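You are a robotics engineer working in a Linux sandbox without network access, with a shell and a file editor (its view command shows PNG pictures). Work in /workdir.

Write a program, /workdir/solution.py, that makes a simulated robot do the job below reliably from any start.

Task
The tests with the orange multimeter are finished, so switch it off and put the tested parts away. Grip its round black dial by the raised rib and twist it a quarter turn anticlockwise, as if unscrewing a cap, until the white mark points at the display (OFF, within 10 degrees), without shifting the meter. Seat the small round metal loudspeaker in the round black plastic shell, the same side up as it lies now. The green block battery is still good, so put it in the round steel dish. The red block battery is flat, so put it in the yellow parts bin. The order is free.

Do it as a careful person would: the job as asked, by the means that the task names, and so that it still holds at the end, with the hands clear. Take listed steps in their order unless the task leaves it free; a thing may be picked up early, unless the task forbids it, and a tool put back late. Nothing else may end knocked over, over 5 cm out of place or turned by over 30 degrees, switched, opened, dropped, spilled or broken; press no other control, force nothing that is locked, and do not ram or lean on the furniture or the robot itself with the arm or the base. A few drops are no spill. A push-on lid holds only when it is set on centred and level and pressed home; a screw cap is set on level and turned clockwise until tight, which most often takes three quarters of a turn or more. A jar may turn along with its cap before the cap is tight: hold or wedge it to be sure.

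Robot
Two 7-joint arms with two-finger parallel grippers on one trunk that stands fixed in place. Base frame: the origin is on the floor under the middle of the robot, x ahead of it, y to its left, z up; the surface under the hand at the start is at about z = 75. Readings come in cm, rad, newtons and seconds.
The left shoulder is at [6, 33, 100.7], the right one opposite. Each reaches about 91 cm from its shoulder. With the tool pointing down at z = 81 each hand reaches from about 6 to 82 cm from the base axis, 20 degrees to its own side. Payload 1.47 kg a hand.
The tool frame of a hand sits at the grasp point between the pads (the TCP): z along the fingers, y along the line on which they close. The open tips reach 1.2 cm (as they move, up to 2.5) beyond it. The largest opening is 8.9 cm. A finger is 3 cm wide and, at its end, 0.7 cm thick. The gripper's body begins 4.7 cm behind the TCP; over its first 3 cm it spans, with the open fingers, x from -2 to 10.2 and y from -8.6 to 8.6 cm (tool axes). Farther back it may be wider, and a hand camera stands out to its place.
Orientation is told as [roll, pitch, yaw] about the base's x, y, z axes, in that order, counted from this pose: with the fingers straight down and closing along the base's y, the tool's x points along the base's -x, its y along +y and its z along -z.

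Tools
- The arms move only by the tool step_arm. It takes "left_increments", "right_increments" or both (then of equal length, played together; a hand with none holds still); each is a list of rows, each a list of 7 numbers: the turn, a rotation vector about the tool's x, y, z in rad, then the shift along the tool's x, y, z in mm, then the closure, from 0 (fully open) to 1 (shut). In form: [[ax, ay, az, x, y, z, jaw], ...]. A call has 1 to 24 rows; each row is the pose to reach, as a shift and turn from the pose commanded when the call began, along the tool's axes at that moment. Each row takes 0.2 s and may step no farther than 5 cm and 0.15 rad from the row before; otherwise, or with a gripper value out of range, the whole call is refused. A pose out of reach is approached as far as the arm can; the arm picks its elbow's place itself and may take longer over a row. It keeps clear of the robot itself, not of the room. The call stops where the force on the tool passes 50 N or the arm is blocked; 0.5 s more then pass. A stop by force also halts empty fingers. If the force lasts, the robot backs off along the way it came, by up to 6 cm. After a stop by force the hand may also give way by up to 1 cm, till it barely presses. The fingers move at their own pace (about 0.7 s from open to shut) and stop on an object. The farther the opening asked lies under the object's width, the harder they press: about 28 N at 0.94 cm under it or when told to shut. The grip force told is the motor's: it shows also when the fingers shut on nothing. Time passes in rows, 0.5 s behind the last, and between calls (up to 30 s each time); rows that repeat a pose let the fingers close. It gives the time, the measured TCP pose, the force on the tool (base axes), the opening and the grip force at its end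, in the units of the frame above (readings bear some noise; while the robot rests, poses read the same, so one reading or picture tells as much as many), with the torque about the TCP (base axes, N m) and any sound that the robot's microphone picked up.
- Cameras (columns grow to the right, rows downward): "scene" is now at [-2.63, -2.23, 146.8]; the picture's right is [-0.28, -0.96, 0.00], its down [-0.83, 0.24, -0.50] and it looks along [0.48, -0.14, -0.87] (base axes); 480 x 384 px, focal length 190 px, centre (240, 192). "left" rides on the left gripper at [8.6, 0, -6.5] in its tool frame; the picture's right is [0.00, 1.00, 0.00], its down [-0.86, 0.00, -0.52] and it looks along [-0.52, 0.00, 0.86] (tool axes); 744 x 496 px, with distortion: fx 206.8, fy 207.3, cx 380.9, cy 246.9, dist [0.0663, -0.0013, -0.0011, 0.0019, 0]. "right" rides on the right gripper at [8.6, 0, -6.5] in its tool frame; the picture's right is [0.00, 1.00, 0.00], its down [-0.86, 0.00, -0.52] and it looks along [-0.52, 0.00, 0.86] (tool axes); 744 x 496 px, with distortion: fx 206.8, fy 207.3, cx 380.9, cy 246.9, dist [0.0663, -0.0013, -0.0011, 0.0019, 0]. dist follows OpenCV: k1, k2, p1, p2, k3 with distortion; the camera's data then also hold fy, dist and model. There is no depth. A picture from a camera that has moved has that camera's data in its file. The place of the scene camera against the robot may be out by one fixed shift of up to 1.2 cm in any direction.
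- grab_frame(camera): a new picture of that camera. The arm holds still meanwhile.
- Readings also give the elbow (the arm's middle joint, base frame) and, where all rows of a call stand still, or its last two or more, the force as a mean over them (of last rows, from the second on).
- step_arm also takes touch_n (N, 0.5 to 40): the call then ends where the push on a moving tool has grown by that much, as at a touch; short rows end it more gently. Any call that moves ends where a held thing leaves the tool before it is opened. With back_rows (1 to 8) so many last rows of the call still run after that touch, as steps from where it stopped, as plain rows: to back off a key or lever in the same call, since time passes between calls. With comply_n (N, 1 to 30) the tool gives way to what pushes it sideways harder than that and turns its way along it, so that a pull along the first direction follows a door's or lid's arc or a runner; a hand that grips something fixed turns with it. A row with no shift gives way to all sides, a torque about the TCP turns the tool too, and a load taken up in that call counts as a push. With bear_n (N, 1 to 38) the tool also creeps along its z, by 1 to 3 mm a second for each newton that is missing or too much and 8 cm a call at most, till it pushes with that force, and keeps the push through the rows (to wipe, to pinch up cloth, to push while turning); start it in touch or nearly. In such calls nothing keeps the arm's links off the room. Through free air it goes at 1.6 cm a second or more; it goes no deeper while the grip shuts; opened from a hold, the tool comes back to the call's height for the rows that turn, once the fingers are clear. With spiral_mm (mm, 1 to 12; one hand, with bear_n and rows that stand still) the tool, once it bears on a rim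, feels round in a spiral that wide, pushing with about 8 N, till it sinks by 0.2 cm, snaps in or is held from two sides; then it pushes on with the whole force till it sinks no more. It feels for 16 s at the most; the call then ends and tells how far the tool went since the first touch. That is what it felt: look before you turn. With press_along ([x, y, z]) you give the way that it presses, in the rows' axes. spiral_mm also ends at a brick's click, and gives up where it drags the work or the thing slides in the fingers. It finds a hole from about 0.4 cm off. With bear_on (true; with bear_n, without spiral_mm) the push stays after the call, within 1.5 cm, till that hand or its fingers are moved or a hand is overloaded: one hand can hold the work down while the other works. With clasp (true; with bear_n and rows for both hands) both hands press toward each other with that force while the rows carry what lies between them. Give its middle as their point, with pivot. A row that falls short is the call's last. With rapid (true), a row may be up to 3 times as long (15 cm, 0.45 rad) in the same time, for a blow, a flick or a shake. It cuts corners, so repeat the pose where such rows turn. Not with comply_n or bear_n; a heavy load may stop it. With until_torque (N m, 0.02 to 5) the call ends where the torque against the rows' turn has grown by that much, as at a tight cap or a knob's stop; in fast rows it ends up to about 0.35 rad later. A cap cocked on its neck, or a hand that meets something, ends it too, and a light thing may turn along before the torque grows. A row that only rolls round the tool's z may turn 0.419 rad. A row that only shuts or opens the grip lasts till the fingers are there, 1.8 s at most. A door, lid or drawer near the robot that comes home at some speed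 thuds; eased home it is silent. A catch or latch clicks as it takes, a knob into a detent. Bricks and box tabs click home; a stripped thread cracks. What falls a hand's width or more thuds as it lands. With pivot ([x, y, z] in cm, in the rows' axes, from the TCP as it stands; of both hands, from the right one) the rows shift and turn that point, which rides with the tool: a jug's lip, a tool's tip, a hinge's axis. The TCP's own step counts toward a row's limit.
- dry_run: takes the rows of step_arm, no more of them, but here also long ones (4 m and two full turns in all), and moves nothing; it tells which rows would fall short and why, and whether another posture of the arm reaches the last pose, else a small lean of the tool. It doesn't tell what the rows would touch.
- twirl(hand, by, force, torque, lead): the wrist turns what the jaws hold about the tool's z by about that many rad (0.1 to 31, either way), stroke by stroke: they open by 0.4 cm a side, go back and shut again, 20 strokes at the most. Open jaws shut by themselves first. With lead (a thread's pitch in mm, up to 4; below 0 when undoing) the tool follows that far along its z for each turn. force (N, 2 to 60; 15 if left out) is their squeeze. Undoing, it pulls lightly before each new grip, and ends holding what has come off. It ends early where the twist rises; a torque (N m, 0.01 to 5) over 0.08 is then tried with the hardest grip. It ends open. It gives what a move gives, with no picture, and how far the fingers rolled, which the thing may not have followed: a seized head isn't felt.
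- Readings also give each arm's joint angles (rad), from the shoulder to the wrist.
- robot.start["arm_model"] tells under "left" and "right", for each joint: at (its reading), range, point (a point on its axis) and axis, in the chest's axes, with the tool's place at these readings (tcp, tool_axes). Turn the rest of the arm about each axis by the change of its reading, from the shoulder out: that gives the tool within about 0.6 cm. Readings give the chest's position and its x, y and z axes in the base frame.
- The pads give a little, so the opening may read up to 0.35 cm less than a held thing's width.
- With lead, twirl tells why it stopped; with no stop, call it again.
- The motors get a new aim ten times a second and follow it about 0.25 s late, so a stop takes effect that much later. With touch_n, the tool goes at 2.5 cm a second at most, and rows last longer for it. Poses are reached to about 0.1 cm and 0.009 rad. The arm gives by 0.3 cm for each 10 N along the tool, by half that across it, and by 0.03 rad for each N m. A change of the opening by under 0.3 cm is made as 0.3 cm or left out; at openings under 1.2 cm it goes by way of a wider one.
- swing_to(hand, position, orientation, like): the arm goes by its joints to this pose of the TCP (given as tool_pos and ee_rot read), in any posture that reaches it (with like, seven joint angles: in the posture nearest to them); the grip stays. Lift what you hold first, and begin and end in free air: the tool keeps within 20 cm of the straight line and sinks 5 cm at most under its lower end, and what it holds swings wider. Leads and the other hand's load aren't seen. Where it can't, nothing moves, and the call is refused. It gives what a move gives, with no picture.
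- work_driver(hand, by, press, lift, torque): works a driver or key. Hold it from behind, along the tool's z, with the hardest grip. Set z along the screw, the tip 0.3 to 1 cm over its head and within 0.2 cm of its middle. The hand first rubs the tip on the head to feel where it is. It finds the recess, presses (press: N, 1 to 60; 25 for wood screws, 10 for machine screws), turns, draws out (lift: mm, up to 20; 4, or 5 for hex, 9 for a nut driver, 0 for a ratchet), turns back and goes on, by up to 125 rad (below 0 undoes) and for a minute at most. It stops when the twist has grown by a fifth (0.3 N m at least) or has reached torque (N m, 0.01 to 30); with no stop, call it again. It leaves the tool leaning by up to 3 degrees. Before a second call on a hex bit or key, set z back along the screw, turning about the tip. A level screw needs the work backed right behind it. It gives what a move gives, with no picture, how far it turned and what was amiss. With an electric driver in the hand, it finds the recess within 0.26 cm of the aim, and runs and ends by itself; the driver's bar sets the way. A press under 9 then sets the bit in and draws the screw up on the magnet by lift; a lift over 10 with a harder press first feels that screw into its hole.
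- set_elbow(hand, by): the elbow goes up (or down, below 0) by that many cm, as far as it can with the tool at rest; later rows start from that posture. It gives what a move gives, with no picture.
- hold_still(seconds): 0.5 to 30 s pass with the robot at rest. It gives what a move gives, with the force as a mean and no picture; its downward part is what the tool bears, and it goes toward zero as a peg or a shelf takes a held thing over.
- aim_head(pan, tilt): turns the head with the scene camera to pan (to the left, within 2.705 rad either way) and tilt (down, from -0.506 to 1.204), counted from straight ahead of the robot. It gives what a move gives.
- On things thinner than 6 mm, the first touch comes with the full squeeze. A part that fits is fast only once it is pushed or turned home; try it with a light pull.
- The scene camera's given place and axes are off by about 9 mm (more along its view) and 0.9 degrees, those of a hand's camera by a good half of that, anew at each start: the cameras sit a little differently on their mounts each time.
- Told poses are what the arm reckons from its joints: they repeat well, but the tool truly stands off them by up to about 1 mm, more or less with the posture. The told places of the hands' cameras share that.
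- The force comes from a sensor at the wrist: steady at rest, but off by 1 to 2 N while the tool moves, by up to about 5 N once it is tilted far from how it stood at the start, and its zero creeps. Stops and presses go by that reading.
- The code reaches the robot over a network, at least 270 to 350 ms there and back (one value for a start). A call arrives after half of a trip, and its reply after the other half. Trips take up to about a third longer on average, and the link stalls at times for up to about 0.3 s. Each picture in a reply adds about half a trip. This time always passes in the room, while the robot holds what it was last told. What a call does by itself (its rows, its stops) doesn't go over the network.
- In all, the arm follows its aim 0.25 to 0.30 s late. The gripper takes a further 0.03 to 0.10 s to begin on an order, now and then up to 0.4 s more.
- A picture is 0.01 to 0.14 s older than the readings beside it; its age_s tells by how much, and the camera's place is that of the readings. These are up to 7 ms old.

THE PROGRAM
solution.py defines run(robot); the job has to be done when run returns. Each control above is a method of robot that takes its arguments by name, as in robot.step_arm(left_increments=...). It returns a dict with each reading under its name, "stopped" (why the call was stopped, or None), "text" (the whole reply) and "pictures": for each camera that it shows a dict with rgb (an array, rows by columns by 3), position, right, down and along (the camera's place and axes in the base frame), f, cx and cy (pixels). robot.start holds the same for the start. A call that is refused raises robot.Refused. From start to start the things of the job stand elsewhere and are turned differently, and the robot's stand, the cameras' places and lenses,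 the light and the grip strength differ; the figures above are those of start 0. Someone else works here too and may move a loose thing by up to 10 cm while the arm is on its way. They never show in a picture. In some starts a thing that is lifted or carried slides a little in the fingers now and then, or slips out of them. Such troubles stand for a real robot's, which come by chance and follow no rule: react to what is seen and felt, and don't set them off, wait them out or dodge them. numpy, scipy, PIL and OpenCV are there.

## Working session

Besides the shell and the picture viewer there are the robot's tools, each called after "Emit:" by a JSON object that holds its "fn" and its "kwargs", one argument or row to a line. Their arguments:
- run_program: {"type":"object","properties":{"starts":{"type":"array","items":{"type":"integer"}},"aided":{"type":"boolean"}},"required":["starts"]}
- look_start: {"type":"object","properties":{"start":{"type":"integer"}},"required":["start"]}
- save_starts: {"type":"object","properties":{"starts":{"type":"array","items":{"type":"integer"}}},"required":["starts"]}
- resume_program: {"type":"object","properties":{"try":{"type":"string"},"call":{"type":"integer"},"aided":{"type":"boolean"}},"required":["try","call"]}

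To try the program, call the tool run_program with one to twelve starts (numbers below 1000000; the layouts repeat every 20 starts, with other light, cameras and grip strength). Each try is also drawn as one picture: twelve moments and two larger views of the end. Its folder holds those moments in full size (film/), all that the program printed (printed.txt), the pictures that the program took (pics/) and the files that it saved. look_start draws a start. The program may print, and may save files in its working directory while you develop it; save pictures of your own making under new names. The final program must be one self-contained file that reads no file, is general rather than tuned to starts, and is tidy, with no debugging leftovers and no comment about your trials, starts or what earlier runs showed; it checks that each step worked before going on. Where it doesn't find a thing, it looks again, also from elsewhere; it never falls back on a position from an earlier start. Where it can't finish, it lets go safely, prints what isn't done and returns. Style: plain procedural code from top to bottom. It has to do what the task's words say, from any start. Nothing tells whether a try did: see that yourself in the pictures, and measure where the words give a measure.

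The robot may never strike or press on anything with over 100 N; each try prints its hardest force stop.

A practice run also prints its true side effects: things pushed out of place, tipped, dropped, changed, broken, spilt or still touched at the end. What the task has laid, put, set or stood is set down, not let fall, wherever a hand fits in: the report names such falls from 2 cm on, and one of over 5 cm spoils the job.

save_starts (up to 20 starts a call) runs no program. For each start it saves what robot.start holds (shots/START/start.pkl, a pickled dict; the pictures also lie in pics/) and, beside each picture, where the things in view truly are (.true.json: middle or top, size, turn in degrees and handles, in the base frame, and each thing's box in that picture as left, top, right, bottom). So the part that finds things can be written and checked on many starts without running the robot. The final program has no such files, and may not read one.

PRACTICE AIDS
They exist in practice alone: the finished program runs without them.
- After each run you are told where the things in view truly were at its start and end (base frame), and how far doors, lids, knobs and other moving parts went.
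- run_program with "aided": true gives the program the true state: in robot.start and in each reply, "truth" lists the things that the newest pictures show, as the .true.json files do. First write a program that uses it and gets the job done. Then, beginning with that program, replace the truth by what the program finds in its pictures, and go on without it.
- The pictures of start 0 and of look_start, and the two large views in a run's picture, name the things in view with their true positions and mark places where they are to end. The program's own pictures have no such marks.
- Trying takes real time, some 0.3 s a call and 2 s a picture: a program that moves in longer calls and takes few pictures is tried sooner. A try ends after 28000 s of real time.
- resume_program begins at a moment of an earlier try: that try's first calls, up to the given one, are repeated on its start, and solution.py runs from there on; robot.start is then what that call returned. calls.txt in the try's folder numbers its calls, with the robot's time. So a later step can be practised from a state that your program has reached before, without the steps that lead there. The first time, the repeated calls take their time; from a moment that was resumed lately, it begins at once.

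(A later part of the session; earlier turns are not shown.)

```bash
cd /workdir/dev && cat build.sh && ./build.sh final && wc -l /workdir/solution.py && sed -n 1,420p /workdir/solution.py
```

```text
#!/bin/bash
cd /workdir/dev
cat p[0-9]_*.py > sol.py
if [ "$1" = final ]; then cp sol.py ../solution.py; else cat sol.py devlog.py > ../solution.py; fi
python3 -m py_compile ../solution.py && wc -l sol.py
1161 sol.py
1161 /workdir/solution.py
"""Switches the multimeter off and puts the loudspeaker and the two block batteries away.

The left hand turns the dial and the right hand moves the parts. Each hand first
calibrates its own camera against the bench. Lengths are in cm and angles in rad.
"""
import itertools

import cv2
import numpy as np
from scipy import ndimage, optimize
from scipy.spatial.transform import Rotation

# The bench and the things on it. Heights count from the bench top.
TABLE = 75.0
TRAVEL = TABLE + 19.0                     # TCP height at which a loaded hand clears the bin
BATTERY_SIZES = np.array([[4.6, 2.6, 1.7], [4.6, 1.7, 2.6]])   # without terminals: lying flat, lying on its edge
BATTERY_LENGTH, BATTERY_WIDTH, BATTERY_THICKNESS = 4.8, 2.6, 1.7
BATTERY_PRINT = [     # strokes of the white "9 V", the plus sign and the line of small text on a battery's broad face
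    [(-0.95, 0.4), (-1.15, 0.2), (-1.4, 0.4), (-1.3, 0.65), (-1.05, 0.65), (-0.95, 0.35), (-1.0, 0.0), (-1.35, -0.05)],
    [(-0.35, 0.7), (0.0, -0.05), (0.35, 0.7)], [(1.5, 0.7), (1.8, 0.7)], [(1.65, 0.55), (1.65, 0.85)], [(-1.9, -0.7), (1.2, -0.7)]]
BIN_SIZE = np.array([23.5, 15.0, 12.5])
BIN_OUTLINE = BIN_SIZE - [0.4, 0.2, 0]    # its rounded edges make it look smaller
BIN_WALL, BIN_FLOOR, BIN_FRONT_HEIGHT = 0.45, 0.4, 6.8
BIN_YELLOW = 0.27                         # least yellowness of the bin in a picture
DISH_RADIUS, DISH_FLOOR_RADIUS, DISH_FLOOR, DISH_HEIGHT = 7.35, 5.6, 1.4, 4.2
SHELL_RADIUS, SHELL_HEIGHT, SHELL_SEAT = 3.36, 1.6, 0.9
SPEAKER_RADIUS, SPEAKER_RIM, SPEAKER_HEIGHT = 2.83, 0.2, 1.9
MAGNET_WIDTH = 2.7
TICKS_RADIUS, METER_FACE, DIAL_DISC, RIB_TOP, RIB_WIDTH = 2.6, 3.1, 3.4, 3.9, 0.9
DISPLAY_DISTANCE = 7.6                    # from the middle of the dial
BOTTLE_RADIUS, BOTTLE_HEIGHT = 5.0, 23.0

# The arms and their grippers.
FULL_OPENING = 8.89
POINTING_DOWN = np.diag([-1.0, 1.0, -1.0])
CAMERA_OFFSET = 8.6                       # along the tool's x
SPARE_OPENING, RELEASE_OPENING = 1.4, 0.7   # over a part's width, to reach around it and to let it go
SHOULDERS = {"left": np.array([6.0, 33.0, 100.7]), "right": np.array([6.0, -33.0, 100.7])}
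WRIST_PLAY, EASY_WRIST_PLAY = 3.15, 2.6   # either way from the middle of the last joint's range, with and without the elbow's help
LOW_ELBOW = TABLE + 37.0

# Where each part belongs, and the poses (x, y, z, yaw) from which each hand looks over its half of the bench.
HOMES = {"speaker": "shell", "green": "dish", "red": "bin"}
WORDS = {"speaker": "the loudspeaker", "shell": "the black shell", "green": "the green battery", "dish": "the steel dish",
         "red": "the red battery", "bin": "the yellow bin", "dial": "the dial"}
SURVEY = {"left": [(44, 25, 98, 0.6), (36, 22, 94, 2.0), (36, 25, 98, 3.4), (36, 25, 94, 4.8)],
          "right": [(37, -34, 101, 0.3), (48, -36, 101, 1.6), (56, -30, 101, 3.0), (56, -12, 96, 4.0),
                    (44, -4, 95, 4.9), (42, -4, 95, 2.4), (38, -14, 96, 0.7)]}
MOST_SURVEYS, MOST_TRIES = 12, 14
WORK_AREA = {"left": np.array([38.0, 22.0]), "right": np.array([47.0, -20.0])}

state = {}      # the latest readings, and for each hand its pose, ordered opening, load and camera calibration
places = {}     # where things were last seen: (x, y, yaw)


class Trouble(Exception):
    """A step did not work and has to be begun afresh."""


def unit(angle):
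    return np.stack([np.cos(angle), np.sin(angle)], -1)


def wrapped(angle):
    return (angle + np.pi) % (2 * np.pi) - np.pi


def at_height(xy, height):
    return np.array([xy[0], xy[1], TABLE + height])


# ---------------------------------------------------------------- the hand's shape

def axes_of(poses):
    """Tool axes, as columns, of poses (x, y, z, roll, pitch, yaw)."""
    return Rotation.from_euler("xyz", poses[..., 3:]).as_matrix() @ POINTING_DOWN


def fingertip(opening):
    """How far the fingertips reach beyond the TCP."""
    return np.interp(opening, [2.6, 3.5, 4.4, 5.3, 7.1, 8.9], [2.5, 2.45, 2.36, 2.24, 1.84, 1.23])


def prism(*sections):
    """Corners of a convex solid from its cross sections (z, x from, x to, y from, y to)."""
    return np.array([[x, y, s[0]] for s in sections for x in s[1:3] for y in s[3:5]], float)


def finger_solids(opening):
    inner, tip = opening / 2, fingertip(opening)
    knuckle = np.interp(opening, [0, 2.6, 4.4, 8.9], [5.1, 6.35, 7.1, 8.6])
    level = -np.interp(opening, [0, 2.6, 4.4, 8.9], [4.3, 4.6, 5.1, 7.0])
    finger = prism((tip, -1.55, 1.55, inner, inner + 0.7), (tip - 0.8, -1.55, 1.55, inner, inner + 1.4),
                   (tip - 4.2, -1.55, 1.55, inner, inner + 1.4))
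    link = prism((tip - 4.2, -1.4, 1.4, inner, inner + 1.4), (level, -1.1, 1.1, 1.5, knuckle), (-8.5, -1.1, 1.1, 1.5, 5.0))
    return [solid * [1, side, 1] for solid in (finger, link) for side in (1, -1)]


def hand_points(opening):
    """Points all over the gripper, its camera and the wrist, in the tool frame."""
    body = prism((-4.3, -2.4, 2.4, -5.0, 5.0), (-14.5, -3.5, 3.5, -4.5, 4.5))
    wrist = prism((-14.5, -4.2, 4.2, -2, 2), (-14.5, -2, 2, -4.5, 4.5), (-28, -4.5, 4.5, -2, 2), (-28, -2, 2, -5, 5))
    back_box = prism((-7.7, -5.6, -3.0, -1.9, 1.9), (-12.1, -5.6, -3.0, -1.9, 1.9))
    camera = prism((-6.3, 8.2, 10.0, -1.6, 1.6), (-8.6, 7.3, 10.8, -1.6, 1.6), (-12.5, 3.0, 6.0, -1.0, 1.0))
    solids = finger_solids(opening) + [body, wrist, back_box, camera]
    points = np.concatenate(solids + [np.linspace(a, b, 2 + int(np.linalg.norm(a - b) / 0.7))
                                      for solid in solids for a, b in itertools.combinations(solid, 2)])
    return points[np.unique(np.round(points), axis=0, return_index=True)[1]]


# ---------------------------------------------------------------- pictures

def mounted(view, mount):
    """Place and axes (columns right, down, along) of a view's camera, corrected by its mounting error."""
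    return view["told_at"] + view["told_axes"] @ mount[:3], view["told_axes"] @ Rotation.from_rotvec(mount[3:]).as_matrix()


def project(view, points):
    x, y, z = np.moveaxis((points - view["at"]) @ view["axes"], -1, 0)
    x, y = x / np.maximum(z, 1e-3), y / np.maximum(z, 1e-3)
    k1, k2, p1, p2, k3 = view["dist"]
    r2 = np.minimum(x * x + y * y, 9.0)
    gain = 1 + r2 * (k1 + r2 * (k2 + r2 * k3))
    u = x * gain + 2 * p1 * x * y + p2 * (r2 + 2 * x * x)
    v = y * gain + 2 * p2 * x * y + p1 * (r2 + 2 * y * y)
    return np.clip(np.stack([view["cx"] + view["f"] * u, view["cy"] + view["fy"] * v], -1), -3000, 3000)


def sample(view, points, *layers):
    """What the view's layers show at a two-dimensional array of points in the room."""
    pixels = project(view, points).astype(np.float32)
    return [cv2.remap(view[layer], pixels, None, cv2.INTER_LINEAR) for layer in layers]


def plane(centre, height, half, cell):
    steps = np.arange(-round(half / cell), round(half / cell) + 1) * cell
    x, y = np.meshgrid(centre[0] + steps, centre[1] + steps, indexing="ij")
    return np.stack([x, y, np.full_like(x, TABLE + height)], -1)


def bench_colours(view):
    colours, clear = sample(view, plane(view["at"] + 8 * view["axes"][:, 2], 0, 25, 0.5), "rgb", "clear")
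    return colours[clear > 0.99]


def bench_tint(views):
    """The colour cast of a camera, from the white bench top."""
    colours = np.concatenate([bench_colours(view) for view in views])
    colours = colours[colours.max(1) < 250]
    bright = colours[colours.min(1) >= np.percentile(colours.min(1), 75)]
    return np.median(bright / bright.mean(1, keepdims=True), 0).astype(np.float32)


def make_view(picture, pose, opening, mount, tint):
    """A picture with its camera, the mask of where it sees the bench well, and its colour layers."""
    view = {key: picture[key] for key in ("f", "fy", "cx", "cy", "dist")}
    view["shot"] = picture, pose, opening
    view["told_at"] = np.array(picture["position"], float)
    view["told_axes"] = np.stack([picture["right"], picture["down"], picture["along"]], 1)
    view["at"], view["axes"] = mounted(view, mount)
    rgb = picture["rgb"].astype(np.float32)
    hidden = np.ones(rgb.shape[:2], np.uint8)
    hidden[1:int(0.75 * len(hidden)), 1:-1] = 0
    fingers = np.zeros_like(hidden)
    for solid in finger_solids(opening):
        corners = project(view, pose[:3] + solid @ axes_of(pose).T).astype(np.int32)
        cv2.fillConvexPoly(fingers, cv2.convexHull(corners), 1)
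    margin = 7 if mount.any() else 41
    view["clear"] = 1 - np.float32(hidden | cv2.dilate(fingers, np.ones((margin, margin), np.uint8)))
    view["rgb"] = cv2.GaussianBlur(rgb / np.float32(tint), (0, 0), 0.6)
    white = np.percentile(bench_colours(view).min(1), 88)
    red, green, blue = np.moveaxis(view["rgb"] / np.float32(white), -1, 0)
    top = np.maximum(np.maximum(red, green), blue) + 0.08
    view["light"] = np.log((red + green + blue) / 3 + 0.1)
    view["yellow"] = (np.minimum(red, green) - blue) / top
    view["red"] = (red - np.maximum(green, blue) - np.maximum(green - blue, 0)) / top
    view["green"] = (green - red - 2 * np.maximum(blue - green, 0)) / top
    return view


def peak_offset(before, peak, after):
    return 0.5 * (before - after) / np.minimum(before - 2 * peak + after, -1e-9)


def match_views(views, centre, reach):
    """Small marks seen in two views each, as rows of (view, view, ray, ray) with the rays in camera axes."""
    cell, patch = 0.1, 9
    search = round(reach / cell) + patch
    grid = plane(centre, 0, 35, cell)
    tops, seen = [], []
    for view in views:
        light, clear = sample(view, grid, "light", "clear")
        steep = np.linalg.norm(grid - view["at"], axis=-1) < 1.55 * (view["at"][2] - TABLE)
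        tops.append(cv2.GaussianBlur(light, (0, 0), 0.8))
        seen.append(ndimage.minimum_filter((clear > 0.99) & steep, 2 * patch + 5, mode="constant"))
    matches = []
    for a, b in itertools.combinations(range(len(views)), 2):
        if np.linalg.norm(views[a]["at"] - views[b]["at"]) < 4:
            continue
        both = np.pad(np.uint8(seen[a] & seen[b])[search:-search, search:-search], search)
        corners = cv2.goodFeaturesToTrack(tops[a], 250, 0.001, 7, mask=both, blockSize=7)
        for j, i in [] if corners is None else corners.reshape(-1, 2).astype(int):
            score = cv2.matchTemplate(tops[b][i - search:i + search + 1, j - search:j + search + 1],
                                      tops[a][i - patch:i + patch + 1, j - patch:j + patch + 1], cv2.TM_CCOEFF_NORMED)
            m, n = np.unravel_index(score.argmax(), score.shape)
            best = score[m, n]
            if best < 0.85 or min(m, n) == 0 or max(m, n) == len(score) - 1:
                continue
            shift = np.array([m + peak_offset(*score[m - 1:m + 2, n]), n + peak_offset(*score[m, n - 1:n + 2])])
            score[max(m - 3, 0):m + 4, max(n - 3, 0):n + 4] = 0
            if 1 - score.max() > 1.8 * (1 - best):
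                there = grid[i, j] + cell * np.append(shift - (search - patch), 0)
                matches.append([a, b, *((grid[i, j] - views[a]["at"]) @ views[a]["axes"]),
                                *((there - views[b]["at"]) @ views[b]["axes"])])
    return np.array(matches).reshape(-1, 8)


def crossings(views, matches, mount):
    """By how much the two rays of each match miss each other, and at what height."""
    at, axes = map(np.array, zip(*[mounted(view, mount) for view in views]))
    a, b = matches[:, :2].astype(int).T
    ray_a = np.einsum("nij,nj->ni", axes[a], matches[:, 2:5])
    ray_b = np.einsum("nij,nj->ni", axes[b], matches[:, 5:])
    normal = np.cross(ray_a, ray_b)
    size = np.linalg.norm(normal, axis=1) + 1e-9
    depth = np.sum(np.cross(at[b] - at[a], ray_b) * normal, 1) / size ** 2
    return np.sum((at[b] - at[a]) * normal, 1) / size, at[a, 2] + depth * ray_a[:, 2] - TABLE


def calibrate(views, centre):
    """The mounting error of a hand camera that took these views with the tool upright, or None.

    Matched rays must meet, which fixes all but the height; many marks lie on the bench and none below, which fixes that.
    """
    up = views[0]["told_axes"][2]
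    sideways = np.linalg.svd(up[None])[2][1:]
    spread = np.array([1.0, 1.0, 0.02, 0.02, 0.02])
    fit, rise = np.zeros(5), 0.0

    def mount(values):
        return np.append(values[:2] @ sideways + rise * up, values[2:])

    for reach, scales in (3.0, (0.3, 0.1)), (2.0, (0.1, 0.05)):
        matches = match_views(views, centre, reach)
        if len(matches) < 60:
            return None
        for scale in scales:
            fit = optimize.least_squares(lambda v: np.append(crossings(views, matches, mount(v))[0] / scale, v / spread),
                                         fit, loss="cauchy", x_scale=spread).x
        miss, height = crossings(views, matches, mount(fit))
        good = np.abs(miss) < 0.1
        levels = np.arange(-2.5, 2.5, 0.01)
        above = height[good, None] - levels
        rise -= levels[(np.exp(-0.5 * (above / 0.08) ** 2) - (above < -0.25)).sum(0).argmax()]
        for view in views:
            view["at"], view["axes"] = mounted(view, mount(fit))
    return mount(fit) if good.sum() >= 60 and good.mean() > 0.5 and np.linalg.norm(mount(fit)[:3]) < 2.5 else None


# ---------------------------------------------------------------- finding things

def shifted(image, offset):
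    return cv2.warpAffine(image, np.float32([[1, 0, -offset[1]], [0, 1, -offset[0]]]), image.shape[::-1])


def rim_evidence(name, view, grid, cell):
    """For each place of the grid, the share of a round thing's rim that shows as it should, and the share in sight."""
    light, yellow, clear = sample(view, grid, "light", "yellow", "clear")
    light, yellow = cv2.GaussianBlur(light, (0, 0), 0.12 / cell), cv2.GaussianBlur(yellow, (0, 0), 0.2 / cell)
    radius = {"dish": DISH_RADIUS, "shell": SHELL_RADIUS, "speaker": SPEAKER_RADIUS, "dial": TICKS_RADIUS}[name]
    slope = np.gradient(light, cell)
    directions = unit(np.arange(32) * np.pi / 16)
    shown, in_sight = np.zeros((2, *light.shape), np.float32)
    for way in directions:
        def ring(image, beyond):
            return shifted(image, way * (radius + beyond) / cell)
        if name == "dish":
            across = np.abs(slope[0] * np.float32(way[0]) + slope[1] * np.float32(way[1]))
            along = np.abs(slope[0] * np.float32(way[1]) - slope[1] * np.float32(way[0]))
            edge = np.clip((across - 1.5 * along) / 0.2, 0, 1)
            evidence = np.maximum(ring(edge, -0.12), ring(edge, 0.12))
        elif name == "shell":
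            outside = np.maximum(ring(light, 0.5), ring(light, 1.1))
            evidence = np.minimum((outside - ring(light, -0.3)) / 0.7, (outside + 0.9) / 0.3)
        elif name == "speaker":
            evidence = (np.maximum(ring(yellow, -0.35), ring(yellow, -0.7)) - np.maximum(ring(yellow, 0.45), 0) - 0.02) / 0.1
        else:
            dark = np.maximum(ring(light, -0.55), ring(light, 1.3))
            evidence = np.minimum((ring(light, 0) - dark) / 0.15, (-0.5 - dark) / 0.2)
        visible = ring(clear, 0) > 0.99
        shown += visible * np.clip(evidence, 0, 1)
        in_sight += visible
    return shown / len(directions), in_sight / len(directions)


def find_round(name, views, centre, half):
    """The middle of the dish, shell, speaker or dial within half of centre, or None."""
    cell, border = 0.2, 42
    height, needed = {"dish": (DISH_HEIGHT, 0.55), "shell": (SHELL_HEIGHT, 0.72),
                      "speaker": (SPEAKER_RIM, 0.62), "dial": (METER_FACE, 0.55)}[name]
    grid = plane(centre, height, half + border * cell, cell)
    scores, weights = [], []
    for view in views:
        shown, in_sight = rim_evidence(name, view, grid, cell)
        steepness = (view["at"][2] - grid[..., 2]) / np.linalg.norm(grid - view["at"], axis=-1)
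        scores.append(shown / np.maximum(in_sight, 0.6))
        weights.append(in_sight * steepness ** 3)
    scores, weights = np.array(scores), np.array(weights)
    weights *= scores + 0.15
    score = ((scores * weights).sum(0) / (weights.sum(0) + 0.01))[border:-border, border:-border]
    score = cv2.GaussianBlur(score, (0, 0), 0.7)
    best = np.unravel_index(score.argmax(), score.shape)
    return grid[border:-border, border:-border][best][:2] if score[best] > needed else None


def refine_round(name, view, centre, lift=0.0):
    """The middle of the shell, speaker or dial from its rim in one close view, or None if the rim does not fit."""
    radius, height = {"shell": (SHELL_RADIUS, SHELL_HEIGHT), "speaker": (SPEAKER_RADIUS, SPEAKER_RIM),
                      "dial": (TICKS_RADIUS, METER_FACE)}[name]
    ways, cell = unit(np.arange(120) * np.pi / 60), 0.03
    for reach in 0.5, 0.3:
        radii = radius + np.arange(-round(reach / cell), round(reach / cell) + 1) * cell
        flat = centre + ways[:, None] * radii[:, None]
        points = np.dstack([flat, np.full(flat.shape[:2], TABLE + height + lift)])
        rgb, light, clear = sample(view, points, "rgb", "light", "clear")
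        if name == "dial":
            signal = ndimage.gaussian_filter(light, (1.5, 2), mode=("wrap", "nearest"))
        elif name == "shell":
            signal = ndimage.gaussian_filter1d(rgb.mean(-1), 2, order=1, mode="nearest")
        else:
            signal = np.linalg.norm(ndimage.gaussian_filter1d(rgb, 2, axis=1, order=1, mode="nearest"), axis=-1)
        peak = signal.argmax(1)
        usable = (clear.min(1) > 0.99) & (peak > 0) & (peak < len(radii) - 1)
        if usable.sum() < 50:
            return None
        rim = flat[usable, peak[usable]]
        fit = optimize.least_squares(lambda c: np.linalg.norm(rim - c[:2], axis=1) - c[2], [*centre, radius],
                                     loss="cauchy", f_scale=0.04)
        centre = fit.x[:2]
    return centre if np.sum(np.abs(fit.fun) < 0.1) >= 50 and abs(fit.x[2] - radius) < 0.2 else None


def speaker_slide(view, foot, yaw):
    """How far the loudspeaker in the hand has slid towards the camera, from the piece of its rim between the fingers."""
    slides = np.arange(-1.6, 1.6, 0.03)
    flat = foot[:2] - SPEAKER_RADIUS * unit(yaw + np.linspace(-0.35, 0.35, 15))[:, None] - slides[:, None] * unit(yaw)
    yellow, light = sample(view, np.dstack([flat, np.full(flat.shape[:2], foot[2])]), "yellow", "light")
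    brass = np.clip(yellow, 0, None) * np.minimum(np.exp(light), 0.45)
    fall = np.median(-ndimage.gaussian_filter1d(brass, 3, order=1, mode="nearest"), 0) / 0.03
    return slides[fall.argmax()] if fall.max() > 0.06 else 0.0


def outlines(mask, hidden, grid, cell, areas, convex):
    """Patches of a mask as (middle, outline points that nothing hides, share of the outline that they make up)."""
    hidden = ndimage.maximum_filter(hidden, 5, mode="constant", cval=True)
    mask = cv2.morphologyEx(np.uint8(mask), cv2.MORPH_CLOSE, np.ones((5, 5)))
    mask = cv2.morphologyEx(mask, cv2.MORPH_OPEN, np.ones((3, 3)))
    found = []
    for contour in cv2.findContours(mask, cv2.RETR_EXTERNAL, cv2.CHAIN_APPROX_NONE)[0]:
        hull = cv2.convexHull(contour)
        if not areas[0] < cv2.contourArea(hull) * cell ** 2 < areas[1]:
            continue
        if convex:
            filled = cv2.fillConvexPoly(np.zeros_like(mask), hull, 1)
            contour = cv2.findContours(filled, cv2.RETR_EXTERNAL, cv2.CHAIN_APPROX_NONE)[0][0]
        j, i = contour[::max(1, len(contour) // 120), 0].T
        open_edge = ~hidden[i, j]
        if open_edge.sum() >= 15:
            found.append((grid[i, j].mean(0)[:2], grid[i, j][open_edge], open_edge.mean()))
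    return found


def box_distance(pose, size, floor, eyes, points):
    """How far each ray from eye to point passes outside a box at (x, y, yaw); negative where it goes through."""
    axes = Rotation.from_euler("z", pose[2]).as_matrix()
    rays, origins = (points - eyes) @ axes, (eyes - at_height(pose, floor + size[2] / 2)) @ axes
    normals = np.cross(rays[:, None], np.eye(3))
    normals /= np.linalg.norm(normals, axis=-1, keepdims=True) + 1e-9
    return (np.abs(np.sum(normals * origins[:, None], -1)) - np.abs(normals) @ size / 2).max(1)


def fit_box(starts, size, floor, eyes, points, tolerance):
    """The pose of a box whose outline runs through the points, and the share of them that it meets."""
    fits = []
    for pose in starts:
        for scale in 4 * tolerance, tolerance / 2:
            fit = optimize.least_squares(box_distance, pose, args=(size, floor, eyes, points), loss="cauchy",
                                         f_scale=scale, x_scale=[1, 1, 2 / size[0]], max_nfev=25)
            pose = fit.x
        fits.append(fit)
    best = min(fits, key=lambda fit: fit.cost)
    return best.x, np.mean(np.exp(-0.5 * (best.fun / tolerance) ** 2))


def bin_outlines(view, centre, half):
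    cell = 0.2
    grid = plane(centre, BIN_SIZE[2] / 2, half + 15, cell)
    yellow, clear = sample(view, grid, "yellow", "clear")
    return outlines((yellow > BIN_YELLOW) & (clear > 0.99), clear < 0.99, grid, cell, (110, np.inf), False)


def find_bin(views, centre, half):
    """The bin's (x, y, yaw), with the yaw towards its low front, or None."""
    patches = [(middle, np.tile(view["at"], (len(points), 1)), points)
               for view in views for middle, points, _ in bin_outlines(view, centre, half)]
    if not patches:
        return None
    middles, eyes, points = zip(*patches)
    starts = [[*np.median(middles, 0), yaw] for yaw in np.arange(6) * np.pi / 6]
    pose, share = fit_box(starts, BIN_OUTLINE, 0, np.concatenate(eyes), np.concatenate(points), 0.3 if len(views) == 1 else 0.8)
    if share < 0.4:
        return None
    ends = np.array([[at_height(pose[:2] + end * unit(pose[2]) + across * unit(pose[2] + np.pi / 2), BIN_SIZE[2] - 2)
                      for across in np.linspace(-5, 5, 11)] for end in (BIN_SIZE[0] / 2, -BIN_SIZE[0] / 2)])
    yellow, clear = np.moveaxis([sample(view, ends, "yellow", "clear") for view in views], 1, 0)
    open_ahead, open_behind = ((yellow < BIN_YELLOW) & (clear > 0.99)).sum((0, 2))
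    return pose + [0, 0, np.pi * (open_behind > open_ahead)]


def bin_has_moved(view):
```

```bash
sed -n 420,800p /workdir/solution.py
```

```text
def bin_has_moved(view):
    """Whether the bin stands out of the outline that it would have at its last place."""
    return any(np.mean(box_distance(places["bin"], BIN_SIZE, 0, view["at"][None], points) > 1.0) > 0.25
               for _, points, _ in bin_outlines(view, places["bin"], 13))


def battery_outlines(colour, view, grid, cell):
    """Outlines that may be a battery's: of its colour, weak or strong, and of that with its black end."""
    hue, rgb, light, yellow, clear = sample(view, grid, colour, "rgb", "light", "yellow", "clear")
    hue[rgb[..., 1] > 230] = 0      # overexposed blue would pass for green
    hidden = clear < 0.99
    if "bin" in places:
        behind = box_distance(places["bin"], BIN_SIZE, 0, view["at"][None], grid.reshape(-1, 3)).reshape(hue.shape) < 0.5
        hidden |= behind & (yellow > 0.3) & (edge_distance("bin", grid) > 0)
    weak, strong = [(hue > level) & ~hidden for level in {"red": (0.12, 0.22), "green": (0.07, 0.18)}[colour]]
    near = cv2.morphologyEx(np.uint8(weak), cv2.MORPH_OPEN, np.ones((5, 5)))
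    near = cv2.distanceTransform(1 - near, cv2.DIST_L2, 3) * cell < 1.8
    masks = weak, strong, weak | (near & (light < -1.05) & ~hidden)
    return [found for mask in masks for found in outlines(mask, hidden, grid, cell, (5.5, 30), True)]


def match_print(colour, view, pose):
    """How well a battery's white print shows near a pose, and the pose at which it shows best."""
    def thin_marks(image):
        return cv2.morphologyEx(image, cv2.MORPH_TOPHAT, np.ones((17, 17)))

    cell, face, search = 0.05, np.array([40, 21]), 16
    template = np.zeros(2 * face[::-1] + 1, np.float32)
    cv2.polylines(template, [np.int32(np.round(np.divide(stroke, cell)) + face) for stroke in BATTERY_PRINT], False, 1, 2)
    blur = 0.05 + np.linalg.norm(view["at"] - at_height(pose, 0)) / 250
    template = thin_marks(cv2.GaussianBlur(template, (0, 0), blur / cell))
    along, across = np.meshgrid(*[np.arange(-half - search, half + search + 1) * cell for half in face])
    height = np.full(along.shape, TABLE + floor_at(pose) + BATTERY_THICKNESS)
    best = 0, pose
    for yaw in (pose[2] + np.add.outer([0, np.pi], np.arange(-6, 7) * 0.06)).ravel():
        flat = pose[:2] + along[..., None] * unit(yaw) + across[..., None] * unit(yaw + np.pi / 2)
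        light, hue = sample(view, np.dstack([flat, height]), "light", colour)
        score = sum(cv2.matchTemplate(thin_marks(layer), template, cv2.TM_CCOEFF_NORMED) for layer in (light, -hue)) / 2
        i, j = np.unravel_index(score.argmax(), score.shape)
        if score[i, j] > best[0]:
            best = score[i, j], np.append(flat[i + face[1], j + face[0]], yaw)
    return best


def battery_fits(colour, view, centre, half):
    """The distinct poses at which a battery's outline fits a patch of its colour, each with how well it fits."""
    cell = 0.1
    fits, distinct = [], []
    for middle, points, whole in battery_outlines(colour, view, plane(centre, 1.5, half + 4, cell), cell):
        if np.abs(middle - centre[:2]).max() < half:
            long_way = np.linalg.svd(points[:, :2] - points[:, :2].mean(0), full_matrices=False)[2][0]
            starts = [[*middle, np.arctan2(long_way[1], long_way[0]) + turn] for turn in (-0.5, 0.5)]
            for size in BATTERY_SIZES:
                pose, share = fit_box(starts, size, floor_at(middle), np.tile(view["at"], (len(points), 1)), points, 0.17)
                fits.append((share * min(whole + 0.15, 1), pose))
    for share, pose in sorted(fits, key=lambda fit: -fit[0]):
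        if share > 0.25 and all(np.linalg.norm((pose - other)[:2]) > 0.4 or abs(np.sin(pose[2] - other[2])) > 0.15
                                for _, other in distinct):
            distinct.append((share, pose))
    return distinct


def find_battery(colour, views, centre, half):
    """A battery's (x, y, yaw), or None.

    Its print tells it from other things of its colour. One that has been handled may have turned over, so then a good
    outline near its last place will do.
    """
    fits = [(share, pose, view) for view in views for share, pose in battery_fits(colour, view, centre, half)]
    prints = [(*match_print(colour, view, pose), view) for _, pose, view in fits]

    def support(sighting):
        near = [s for s in prints if np.linalg.norm((s[1] - sighting[1])[:2]) < 1.2]
        return sum(max([0] + [s[0] - 0.6 for s in near if s[2] is view]) for view in views), sighting[0]

    sure = [sighting for sighting in prints if sighting[0] > 0.66]
    if sure:
        return max(sure, key=support)[1]
    if colour in state["handled"] and fits:
        scores = [share - 0.015 * np.linalg.norm((pose - places[colour])[:2]) for share, pose, _ in fits]
        if max(scores) > 0.6:
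            return fits[np.argmax(scores)][1]
    return None


def find_bottle(views, centre, half):
    """The middle of the tall green spray bottle, which the hand must keep away from, or None."""
    score = 0
    for height in 6, 9, 12, 15:
        grid = plane(centre, height, half + 10, 0.5)
        green, clear = np.moveaxis([sample(view, grid, "green", "clear") for view in views], 1, 0)
        hits, misses = ((green > 0.15) & (clear > 0.99)).sum(0), ((green < 0.15) & (clear > 0.99)).sum(0)
        score = score + np.maximum(hits - misses - 1, 0)
    score = ndimage.gaussian_filter(score.astype(float), 3)
    return grid.reshape(-1, 3)[score.argmax(), :2] if score.max() > 2 else None


def read_dial(view, centre):
    """The directions from the middle of the dial to its white mark and to the display, or None."""
    angles = np.radians(np.arange(0, 360, 0.5))

    def brightness(along, across, height):
        offsets = np.array([[a, b] for a in along for b in across])
        flat = centre + offsets[:, :1] * unit(angles)[:, None] + offsets[:, 1:] * unit(angles + np.pi / 2)[:, None]
        light, clear = sample(view, np.dstack([flat, np.full(flat.shape[:2], TABLE + height)]), "light", "clear")
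        clear = clear > 0.99
        return np.where(clear.mean(1) > 0.6, (light * clear).sum(1) / np.maximum(clear.sum(1), 1), np.nan)

    def middle_of_peak(score):
        score = np.nan_to_num(score, nan=-9)
        offsets = wrapped(angles - angles[score.argmax()])
        weights = np.maximum(score - 0.6 * score.max(), 0) * (np.abs(offsets) < 0.4)
        return (angles[score.argmax()] + np.average(offsets, weights=weights)) if score.max() > 0.25 else None

    stripe = np.linspace(1.35, 1.9, 6)
    mark = middle_of_peak(brightness(stripe, [-0.04, 0.04], RIB_TOP) - brightness(stripe, [-0.5, 0.5], RIB_TOP))
    rows, columns = DISPLAY_DISTANCE + np.linspace(-0.9, 0.9, 5), np.linspace(-2.9, 2.9, 15)
    frame = [brightness(rows, [side * 3.4, side * 3.6], METER_FACE + 0.3) for side in (-1, 1)]
    frame.append(brightness([DISPLAY_DISTANCE - 2.0], columns, METER_FACE + 0.3))
    display = middle_of_peak(brightness(rows, columns, METER_FACE + 0.3) - np.max(frame, 0))
    return None if mark is None or display is None else (mark, display)


# ---------------------------------------------------------------- keeping clear of things

def footprint(name):
    """Half the straight sides, the corner radius and the height of a thing."""
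    if name in ("red", "green"):
        return [BATTERY_LENGTH / 2, BATTERY_WIDTH / 2], 0, BATTERY_WIDTH
    return {"bin": (BIN_SIZE[:2] / 2, 0, BIN_SIZE[2]), "dish": (0, DISH_RADIUS, DISH_HEIGHT),
            "shell": (0, SHELL_RADIUS, SHELL_HEIGHT), "speaker": (0, SPEAKER_RADIUS, SPEAKER_HEIGHT + SHELL_SEAT),
            "dial": (0, TICKS_RADIUS, RIB_TOP), "bottle": (0, BOTTLE_RADIUS, BOTTLE_HEIGHT)}[name]


def along_and_across(name, points):
    return (points[..., :2] - places[name][:2]) @ unit(places[name][2] + np.array([0, np.pi / 2])).T


def edge_distance(name, points):
    """How far points lie outside a thing as seen from above; negative within it."""
    half, radius, _ = footprint(name)
    along, across = np.moveaxis(np.abs(along_and_across(name, points)) - half, -1, 0)
    return np.hypot(np.maximum(along, 0), np.maximum(across, 0)) + np.minimum(np.maximum(along, across), 0) - radius


def container_at(spot):
    """The bin, dish or shell that a spot lies in, or None."""
    return next((name for name in HOMES.values() if name in places and edge_distance(name, spot) < 0), None)


def floor_at(spot):
    return {"bin": BIN_FLOOR, "dish": DISH_FLOOR, "shell": SHELL_SEAT, None: 0.0}[container_at(spot)]


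def clearance(poses, shape, ignore=()):
    """For each pose, the least distance from a shape that rides with the tool to the things on the bench."""
    points = poses[:, None, :3] + shape @ axes_of(poses).transpose(0, 2, 1)
    heights = points[..., 2] - TABLE
    least = np.full(len(poses), 99.0)
    for name in set(places) - set(ignore):
        gap = edge_distance(name, points)
        if name == "bin":
            along, across = np.moveaxis(along_and_across(name, points), -1, 0)
            over_front = np.minimum.reduce([along, BIN_SIZE[1] / 2 - BIN_WALL - np.abs(across), heights - BIN_FRONT_HEIGHT])
            gap = np.maximum.reduce([gap, -gap - BIN_WALL, over_front])
        elif name == "dish":
            gap = np.maximum(gap, -gap - np.interp(heights, [DISH_FLOOR, DISH_HEIGHT], [DISH_RADIUS - DISH_FLOOR_RADIUS, 0.6]))
        least = np.minimum(least, np.maximum(gap, heights - footprint(name)[2]).min(1))
    return least


# ---------------------------------------------------------------- moving

def upright(position, yaw):
    return np.array([*position, 0, 0, yaw], float)


def raised(pose, by):
    return pose + [0, 0, by, 0, 0, 0]


def note(reply):
    """Keeps a reply's readings. Each hand's yaw is counted on through whole turns."""
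    state["reply"] = reply
    for hand in "left", "right":
        pose, last_yaw = np.array([*reply[hand + "_tool_pos"], *reply[hand + "_ee_rot"]]), state[hand]["pose"][5]
        pose[5] = last_yaw + wrapped(pose[5] - last_yaw)
        state[hand]["pose"] = pose


def middle_yaw(hand):
    """The yaw at which the last joint would stand in the middle of its range."""
    return state[hand]["pose"][5] - state[hand]["wrist_sense"] * state["reply"][hand + "_joint angles"][6]


def yaw_choices(hand, yaw, period):
    """All of yaw + n * period that the wrist can take."""
    yaws = yaw + period * np.arange(-round(5 * np.pi / period), round(5 * np.pi / period))
    return yaws[np.abs(yaws - middle_yaw(hand)) < WRIST_PLAY]


def rows_through(hand, poses):
    """The step_arm argument that takes a hand through these poses."""
    here = state[hand]["pose"]
    turns = Rotation.from_matrix(axes_of(here).T @ axes_of(poses)).as_rotvec()
    for before, turn in zip(turns, turns[1:]):
        if np.linalg.norm(turn - before) > np.pi:       # keep on through a half turn
            turn *= 1 - 2 * np.pi / np.linalg.norm(turn)
    shifts = 10 * (poses[:, :3] - here[:3]) @ axes_of(here)
    closure = np.full(len(poses), 1 - state[hand]["opening"] / FULL_OPENING)
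    return {hand + "_increments": np.column_stack([turns, shifts, closure]).tolist()}


def follow(robot, hand, poses, **options):
    """Plays one call of rows. Tells whether it ended at a touch that was asked for; any other stop is trouble."""
    note(robot.step_arm(**rows_through(hand, poses), **options))
    stopped = state["reply"]["stopped"]
    if stopped and not ("touch_n" in options and "as much as was asked" in stopped):
        raise Trouble(stopped)
    return bool(stopped)


def move(robot, hand, goal, step=4.0, **options):
    """Moves straight to a pose in rows of at most step cm. Tells whether it ended early at a touch."""
    while True:
        start = state[hand]["pose"]
        count = int(np.ceil(max(np.linalg.norm((goal - start)[:3]) / step, np.linalg.norm((goal - start)[3:]) / 0.13, 1)))
        poses = np.linspace(start, goal, count + 1)[1:23]
        if follow(robot, hand, poses, **options):
            return True
        short_by = state[hand]["pose"] - poses[-1]
        if np.linalg.norm(short_by[:3]) > 1.5 or np.linalg.norm(short_by[3:]) > 0.15:
            raise Trouble("the arm does not reach its pose")
        if count <= 22:
            return False


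def settle(robot, hand, goal):
    """Takes out what is left of the way to a pose."""
    for _ in range(3):
        error = state[hand]["pose"] - goal
        if np.abs(error[:3]).max() < 0.07 and np.abs(error[3:]).max() < 0.01:
            return
        move(robot, hand, goal, 1.0)
    if np.abs(state[hand]["pose"] - goal)[:3].max() > 0.3:
        raise Trouble("the arm does not reach its pose")


def set_jaws(robot, hand, opening):
    """Orders an opening, waits for the fingers and gives the opening that they came to."""
    state[hand]["opening"] = opening
    follow(robot, hand, state[hand]["pose"][None])
    return state["reply"][hand + "_opening"]


def holding(hand):
    return state[hand]["opening"] == 0 and state["reply"][hand + "_opening"] > 0.5


def rise(robot, hand, height):
    pose = state[hand]["pose"]
    if pose[2] < height - 0.2:
        move(robot, hand, raised(pose, height - pose[2]), 1.5)


def lift_elbow(robot, hand):
    """Keeps the arm's links high over the bench."""
    if state["reply"][hand + "_elbow"][2] < LOW_ELBOW:
        note(robot.set_elbow(hand=hand, by=20))


def reachable(robot, hand, goal):
    reply = robot.dry_run(**rows_through(hand, np.linspace(state[hand]["pose"], goal, 21)[1:]))
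    return "every row is in reach" in reply["text"]


def best_pose(robot, hand, poses, costs):
    """The index of the cheapest pose that the arm reaches. Turning the wrist far and folding the arm tightly cost extra."""
    yaws, pointing = poses[:, 5], axes_of(poses)[..., 2]
    stretch = np.linalg.norm(poses[:, :3] - 28 * pointing - SHOULDERS[hand], axis=1)
    twist = np.abs(yaws - middle_yaw(hand))
    costs = costs + 0.05 * np.abs(yaws - state[hand]["pose"][5]) + 0.03 * twist ** 2 + 1.5 * np.maximum(twist - EASY_WRIST_PLAY, 0)
    costs += 0.25 * np.maximum(23 - stretch, 0)
    for _ in range(30):
        best = costs.argmin()
        if not np.isfinite(costs[best]):
            break
        if reachable(robot, hand, poses[best]):
            return best
        costs[best] = np.inf
        costs += 0.2 * (np.abs(yaws - yaws[best]) < 0.3) + 0.2 * (np.linalg.norm(pointing - pointing[best], axis=1) < 0.08)
    raise Trouble("there is no room for the hand")


def travel(robot, hand, goal):
    """Goes up, across at the least height that is clear, and carefully down to a pose.

    A hand with a load stays low, so that the load cannot fall far.
    """
    start, load = state[hand]["pose"], state[hand]["load"]
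    shape = hand_points(state["reply"][hand + "_opening"])
    if load:
        shape = np.concatenate([shape, state["underside"]])
    for height in np.arange(TABLE + 7.5 if load else TRAVEL, TABLE + 32, 1.0):
        first, last = raised(start, max(height - start[2], 0)), raised(goal, max(height - goal[2], 0))
        room = clearance(np.linspace(first, last, 30), shape, [load])
        if room.min() > np.clip(min(room[0], room[-1]) - 0.1, 0.5, 1.5):
            break
    rise(robot, hand, first[2])
    move(robot, hand, last, 2.5 if load else 4.0)
    if last[2] > goal[2] + 0.01:
        settle(robot, hand, last)
        if move(robot, hand, goal, 0.5, touch_n=4):
            raise Trouble("the hand met something on its way down")


# ---------------------------------------------------------------- looking

def look(robot, hand):
    picture = robot.grab_frame(camera=hand)["pictures"][hand]
    return make_view(picture, state[hand]["pose"], state["reply"][hand + "_opening"], state[hand]["mount"], state[hand]["tint"])


def sight(name, views, centre, half):
    """Looks for a thing within half of centre in these views, and notes its place if it is there."""
    if name == "bin":
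        place = find_bin(views, centre, half)
    elif name == "bottle":
        place = find_bottle(views, centre, half)
    elif name in ("red", "green"):
        place = find_battery(name, views, centre, half)
    else:
        place = find_round(name, views, centre, half)
        if place is not None and name != "dish" and len(views) == 1:
            exact = refine_round(name, views[0], place, floor_at(place) if name == "speaker" else 0)
            place = place if exact is None else exact
    if place is not None:
        places[name] = np.append(place, 0) if len(place) == 2 else place
    return place is not None


def survey(robot, hand):
    """Looks over the hand's half of the bench, each time from other poses, and notes where things are."""
    if state[hand]["surveys"] == MOST_SURVEYS:
        raise Trouble("looking over the bench once more would not help")
    variant = state[hand]["surveys"] % 3
    state[hand]["surveys"] += 1
    views = []
    for x, y, z, yaw in SURVEY[hand]:
        yaw += 0.5 * variant
        poses = np.array([upright((x, y, z + 3 * variant), turn) for turn in yaw_choices(hand, yaw, np.pi / 12)])
        travel(robot, hand, poses[best_pose(robot, hand, poses, np.abs(wrapped(poses[:, 5] - yaw)))])
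        safely(lift_elbow, robot, hand)
        views.append(look(robot, hand))
    if not state[hand]["mount"].any():
        mount = calibrate(views, WORK_AREA[hand])
        if mount is None:
            raise Trouble("the hand's camera could not be calibrated")
        state[hand]["mount"], state[hand]["tint"] = mount, bench_tint(views)
        views = [make_view(*view["shot"], mount, state[hand]["tint"]) for view in views]
    for name in ["dial"] if hand == "left" else ["bin", "bottle", "dish", "shell", "speaker", "green", "red"]:
        if name != state[hand]["load"] and not sight(name, views, WORK_AREA[hand], 35) and name in WORDS:
            print("Not seen in this look over the bench:", WORDS[name])


def look_down(robot, hand, name, yaw):
    """Takes a picture from above the last place of a thing, with the hand turned as near to yaw as may be."""
    height, ahead = {"bin": (26, 3.0), "dial": (18, 3.5), "dish": (14, 3.0)}.get(name, (19, 1.5))
    if state[hand]["load"] and name == "shell":
        height = 9
    height = max(height, 0 if state[hand]["load"] else TRAVEL - TABLE)
    poses = np.array([upright(at_height(places[name][:2] + (CAMERA_OFFSET - ahead) * unit(turn), height + extra), turn)
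                      for turn in yaw_choices(hand, yaw, np.pi / 6) for extra in (0, 4, 8, 12)])
    room = clearance(poses, hand_points(state["reply"][hand + "_opening"]), [state[hand]["load"]])
    costs = np.where(room > 1.5, np.abs(wrapped(poses[:, 5] - yaw)) + 0.3 * poses[:, 2], np.inf)
    travel(robot, hand, poses[best_pose(robot, hand, poses, costs)])
    safely(lift_elbow, robot, hand)
    return look(robot, hand)


def locate(robot, hand, name, yaw=None):
```

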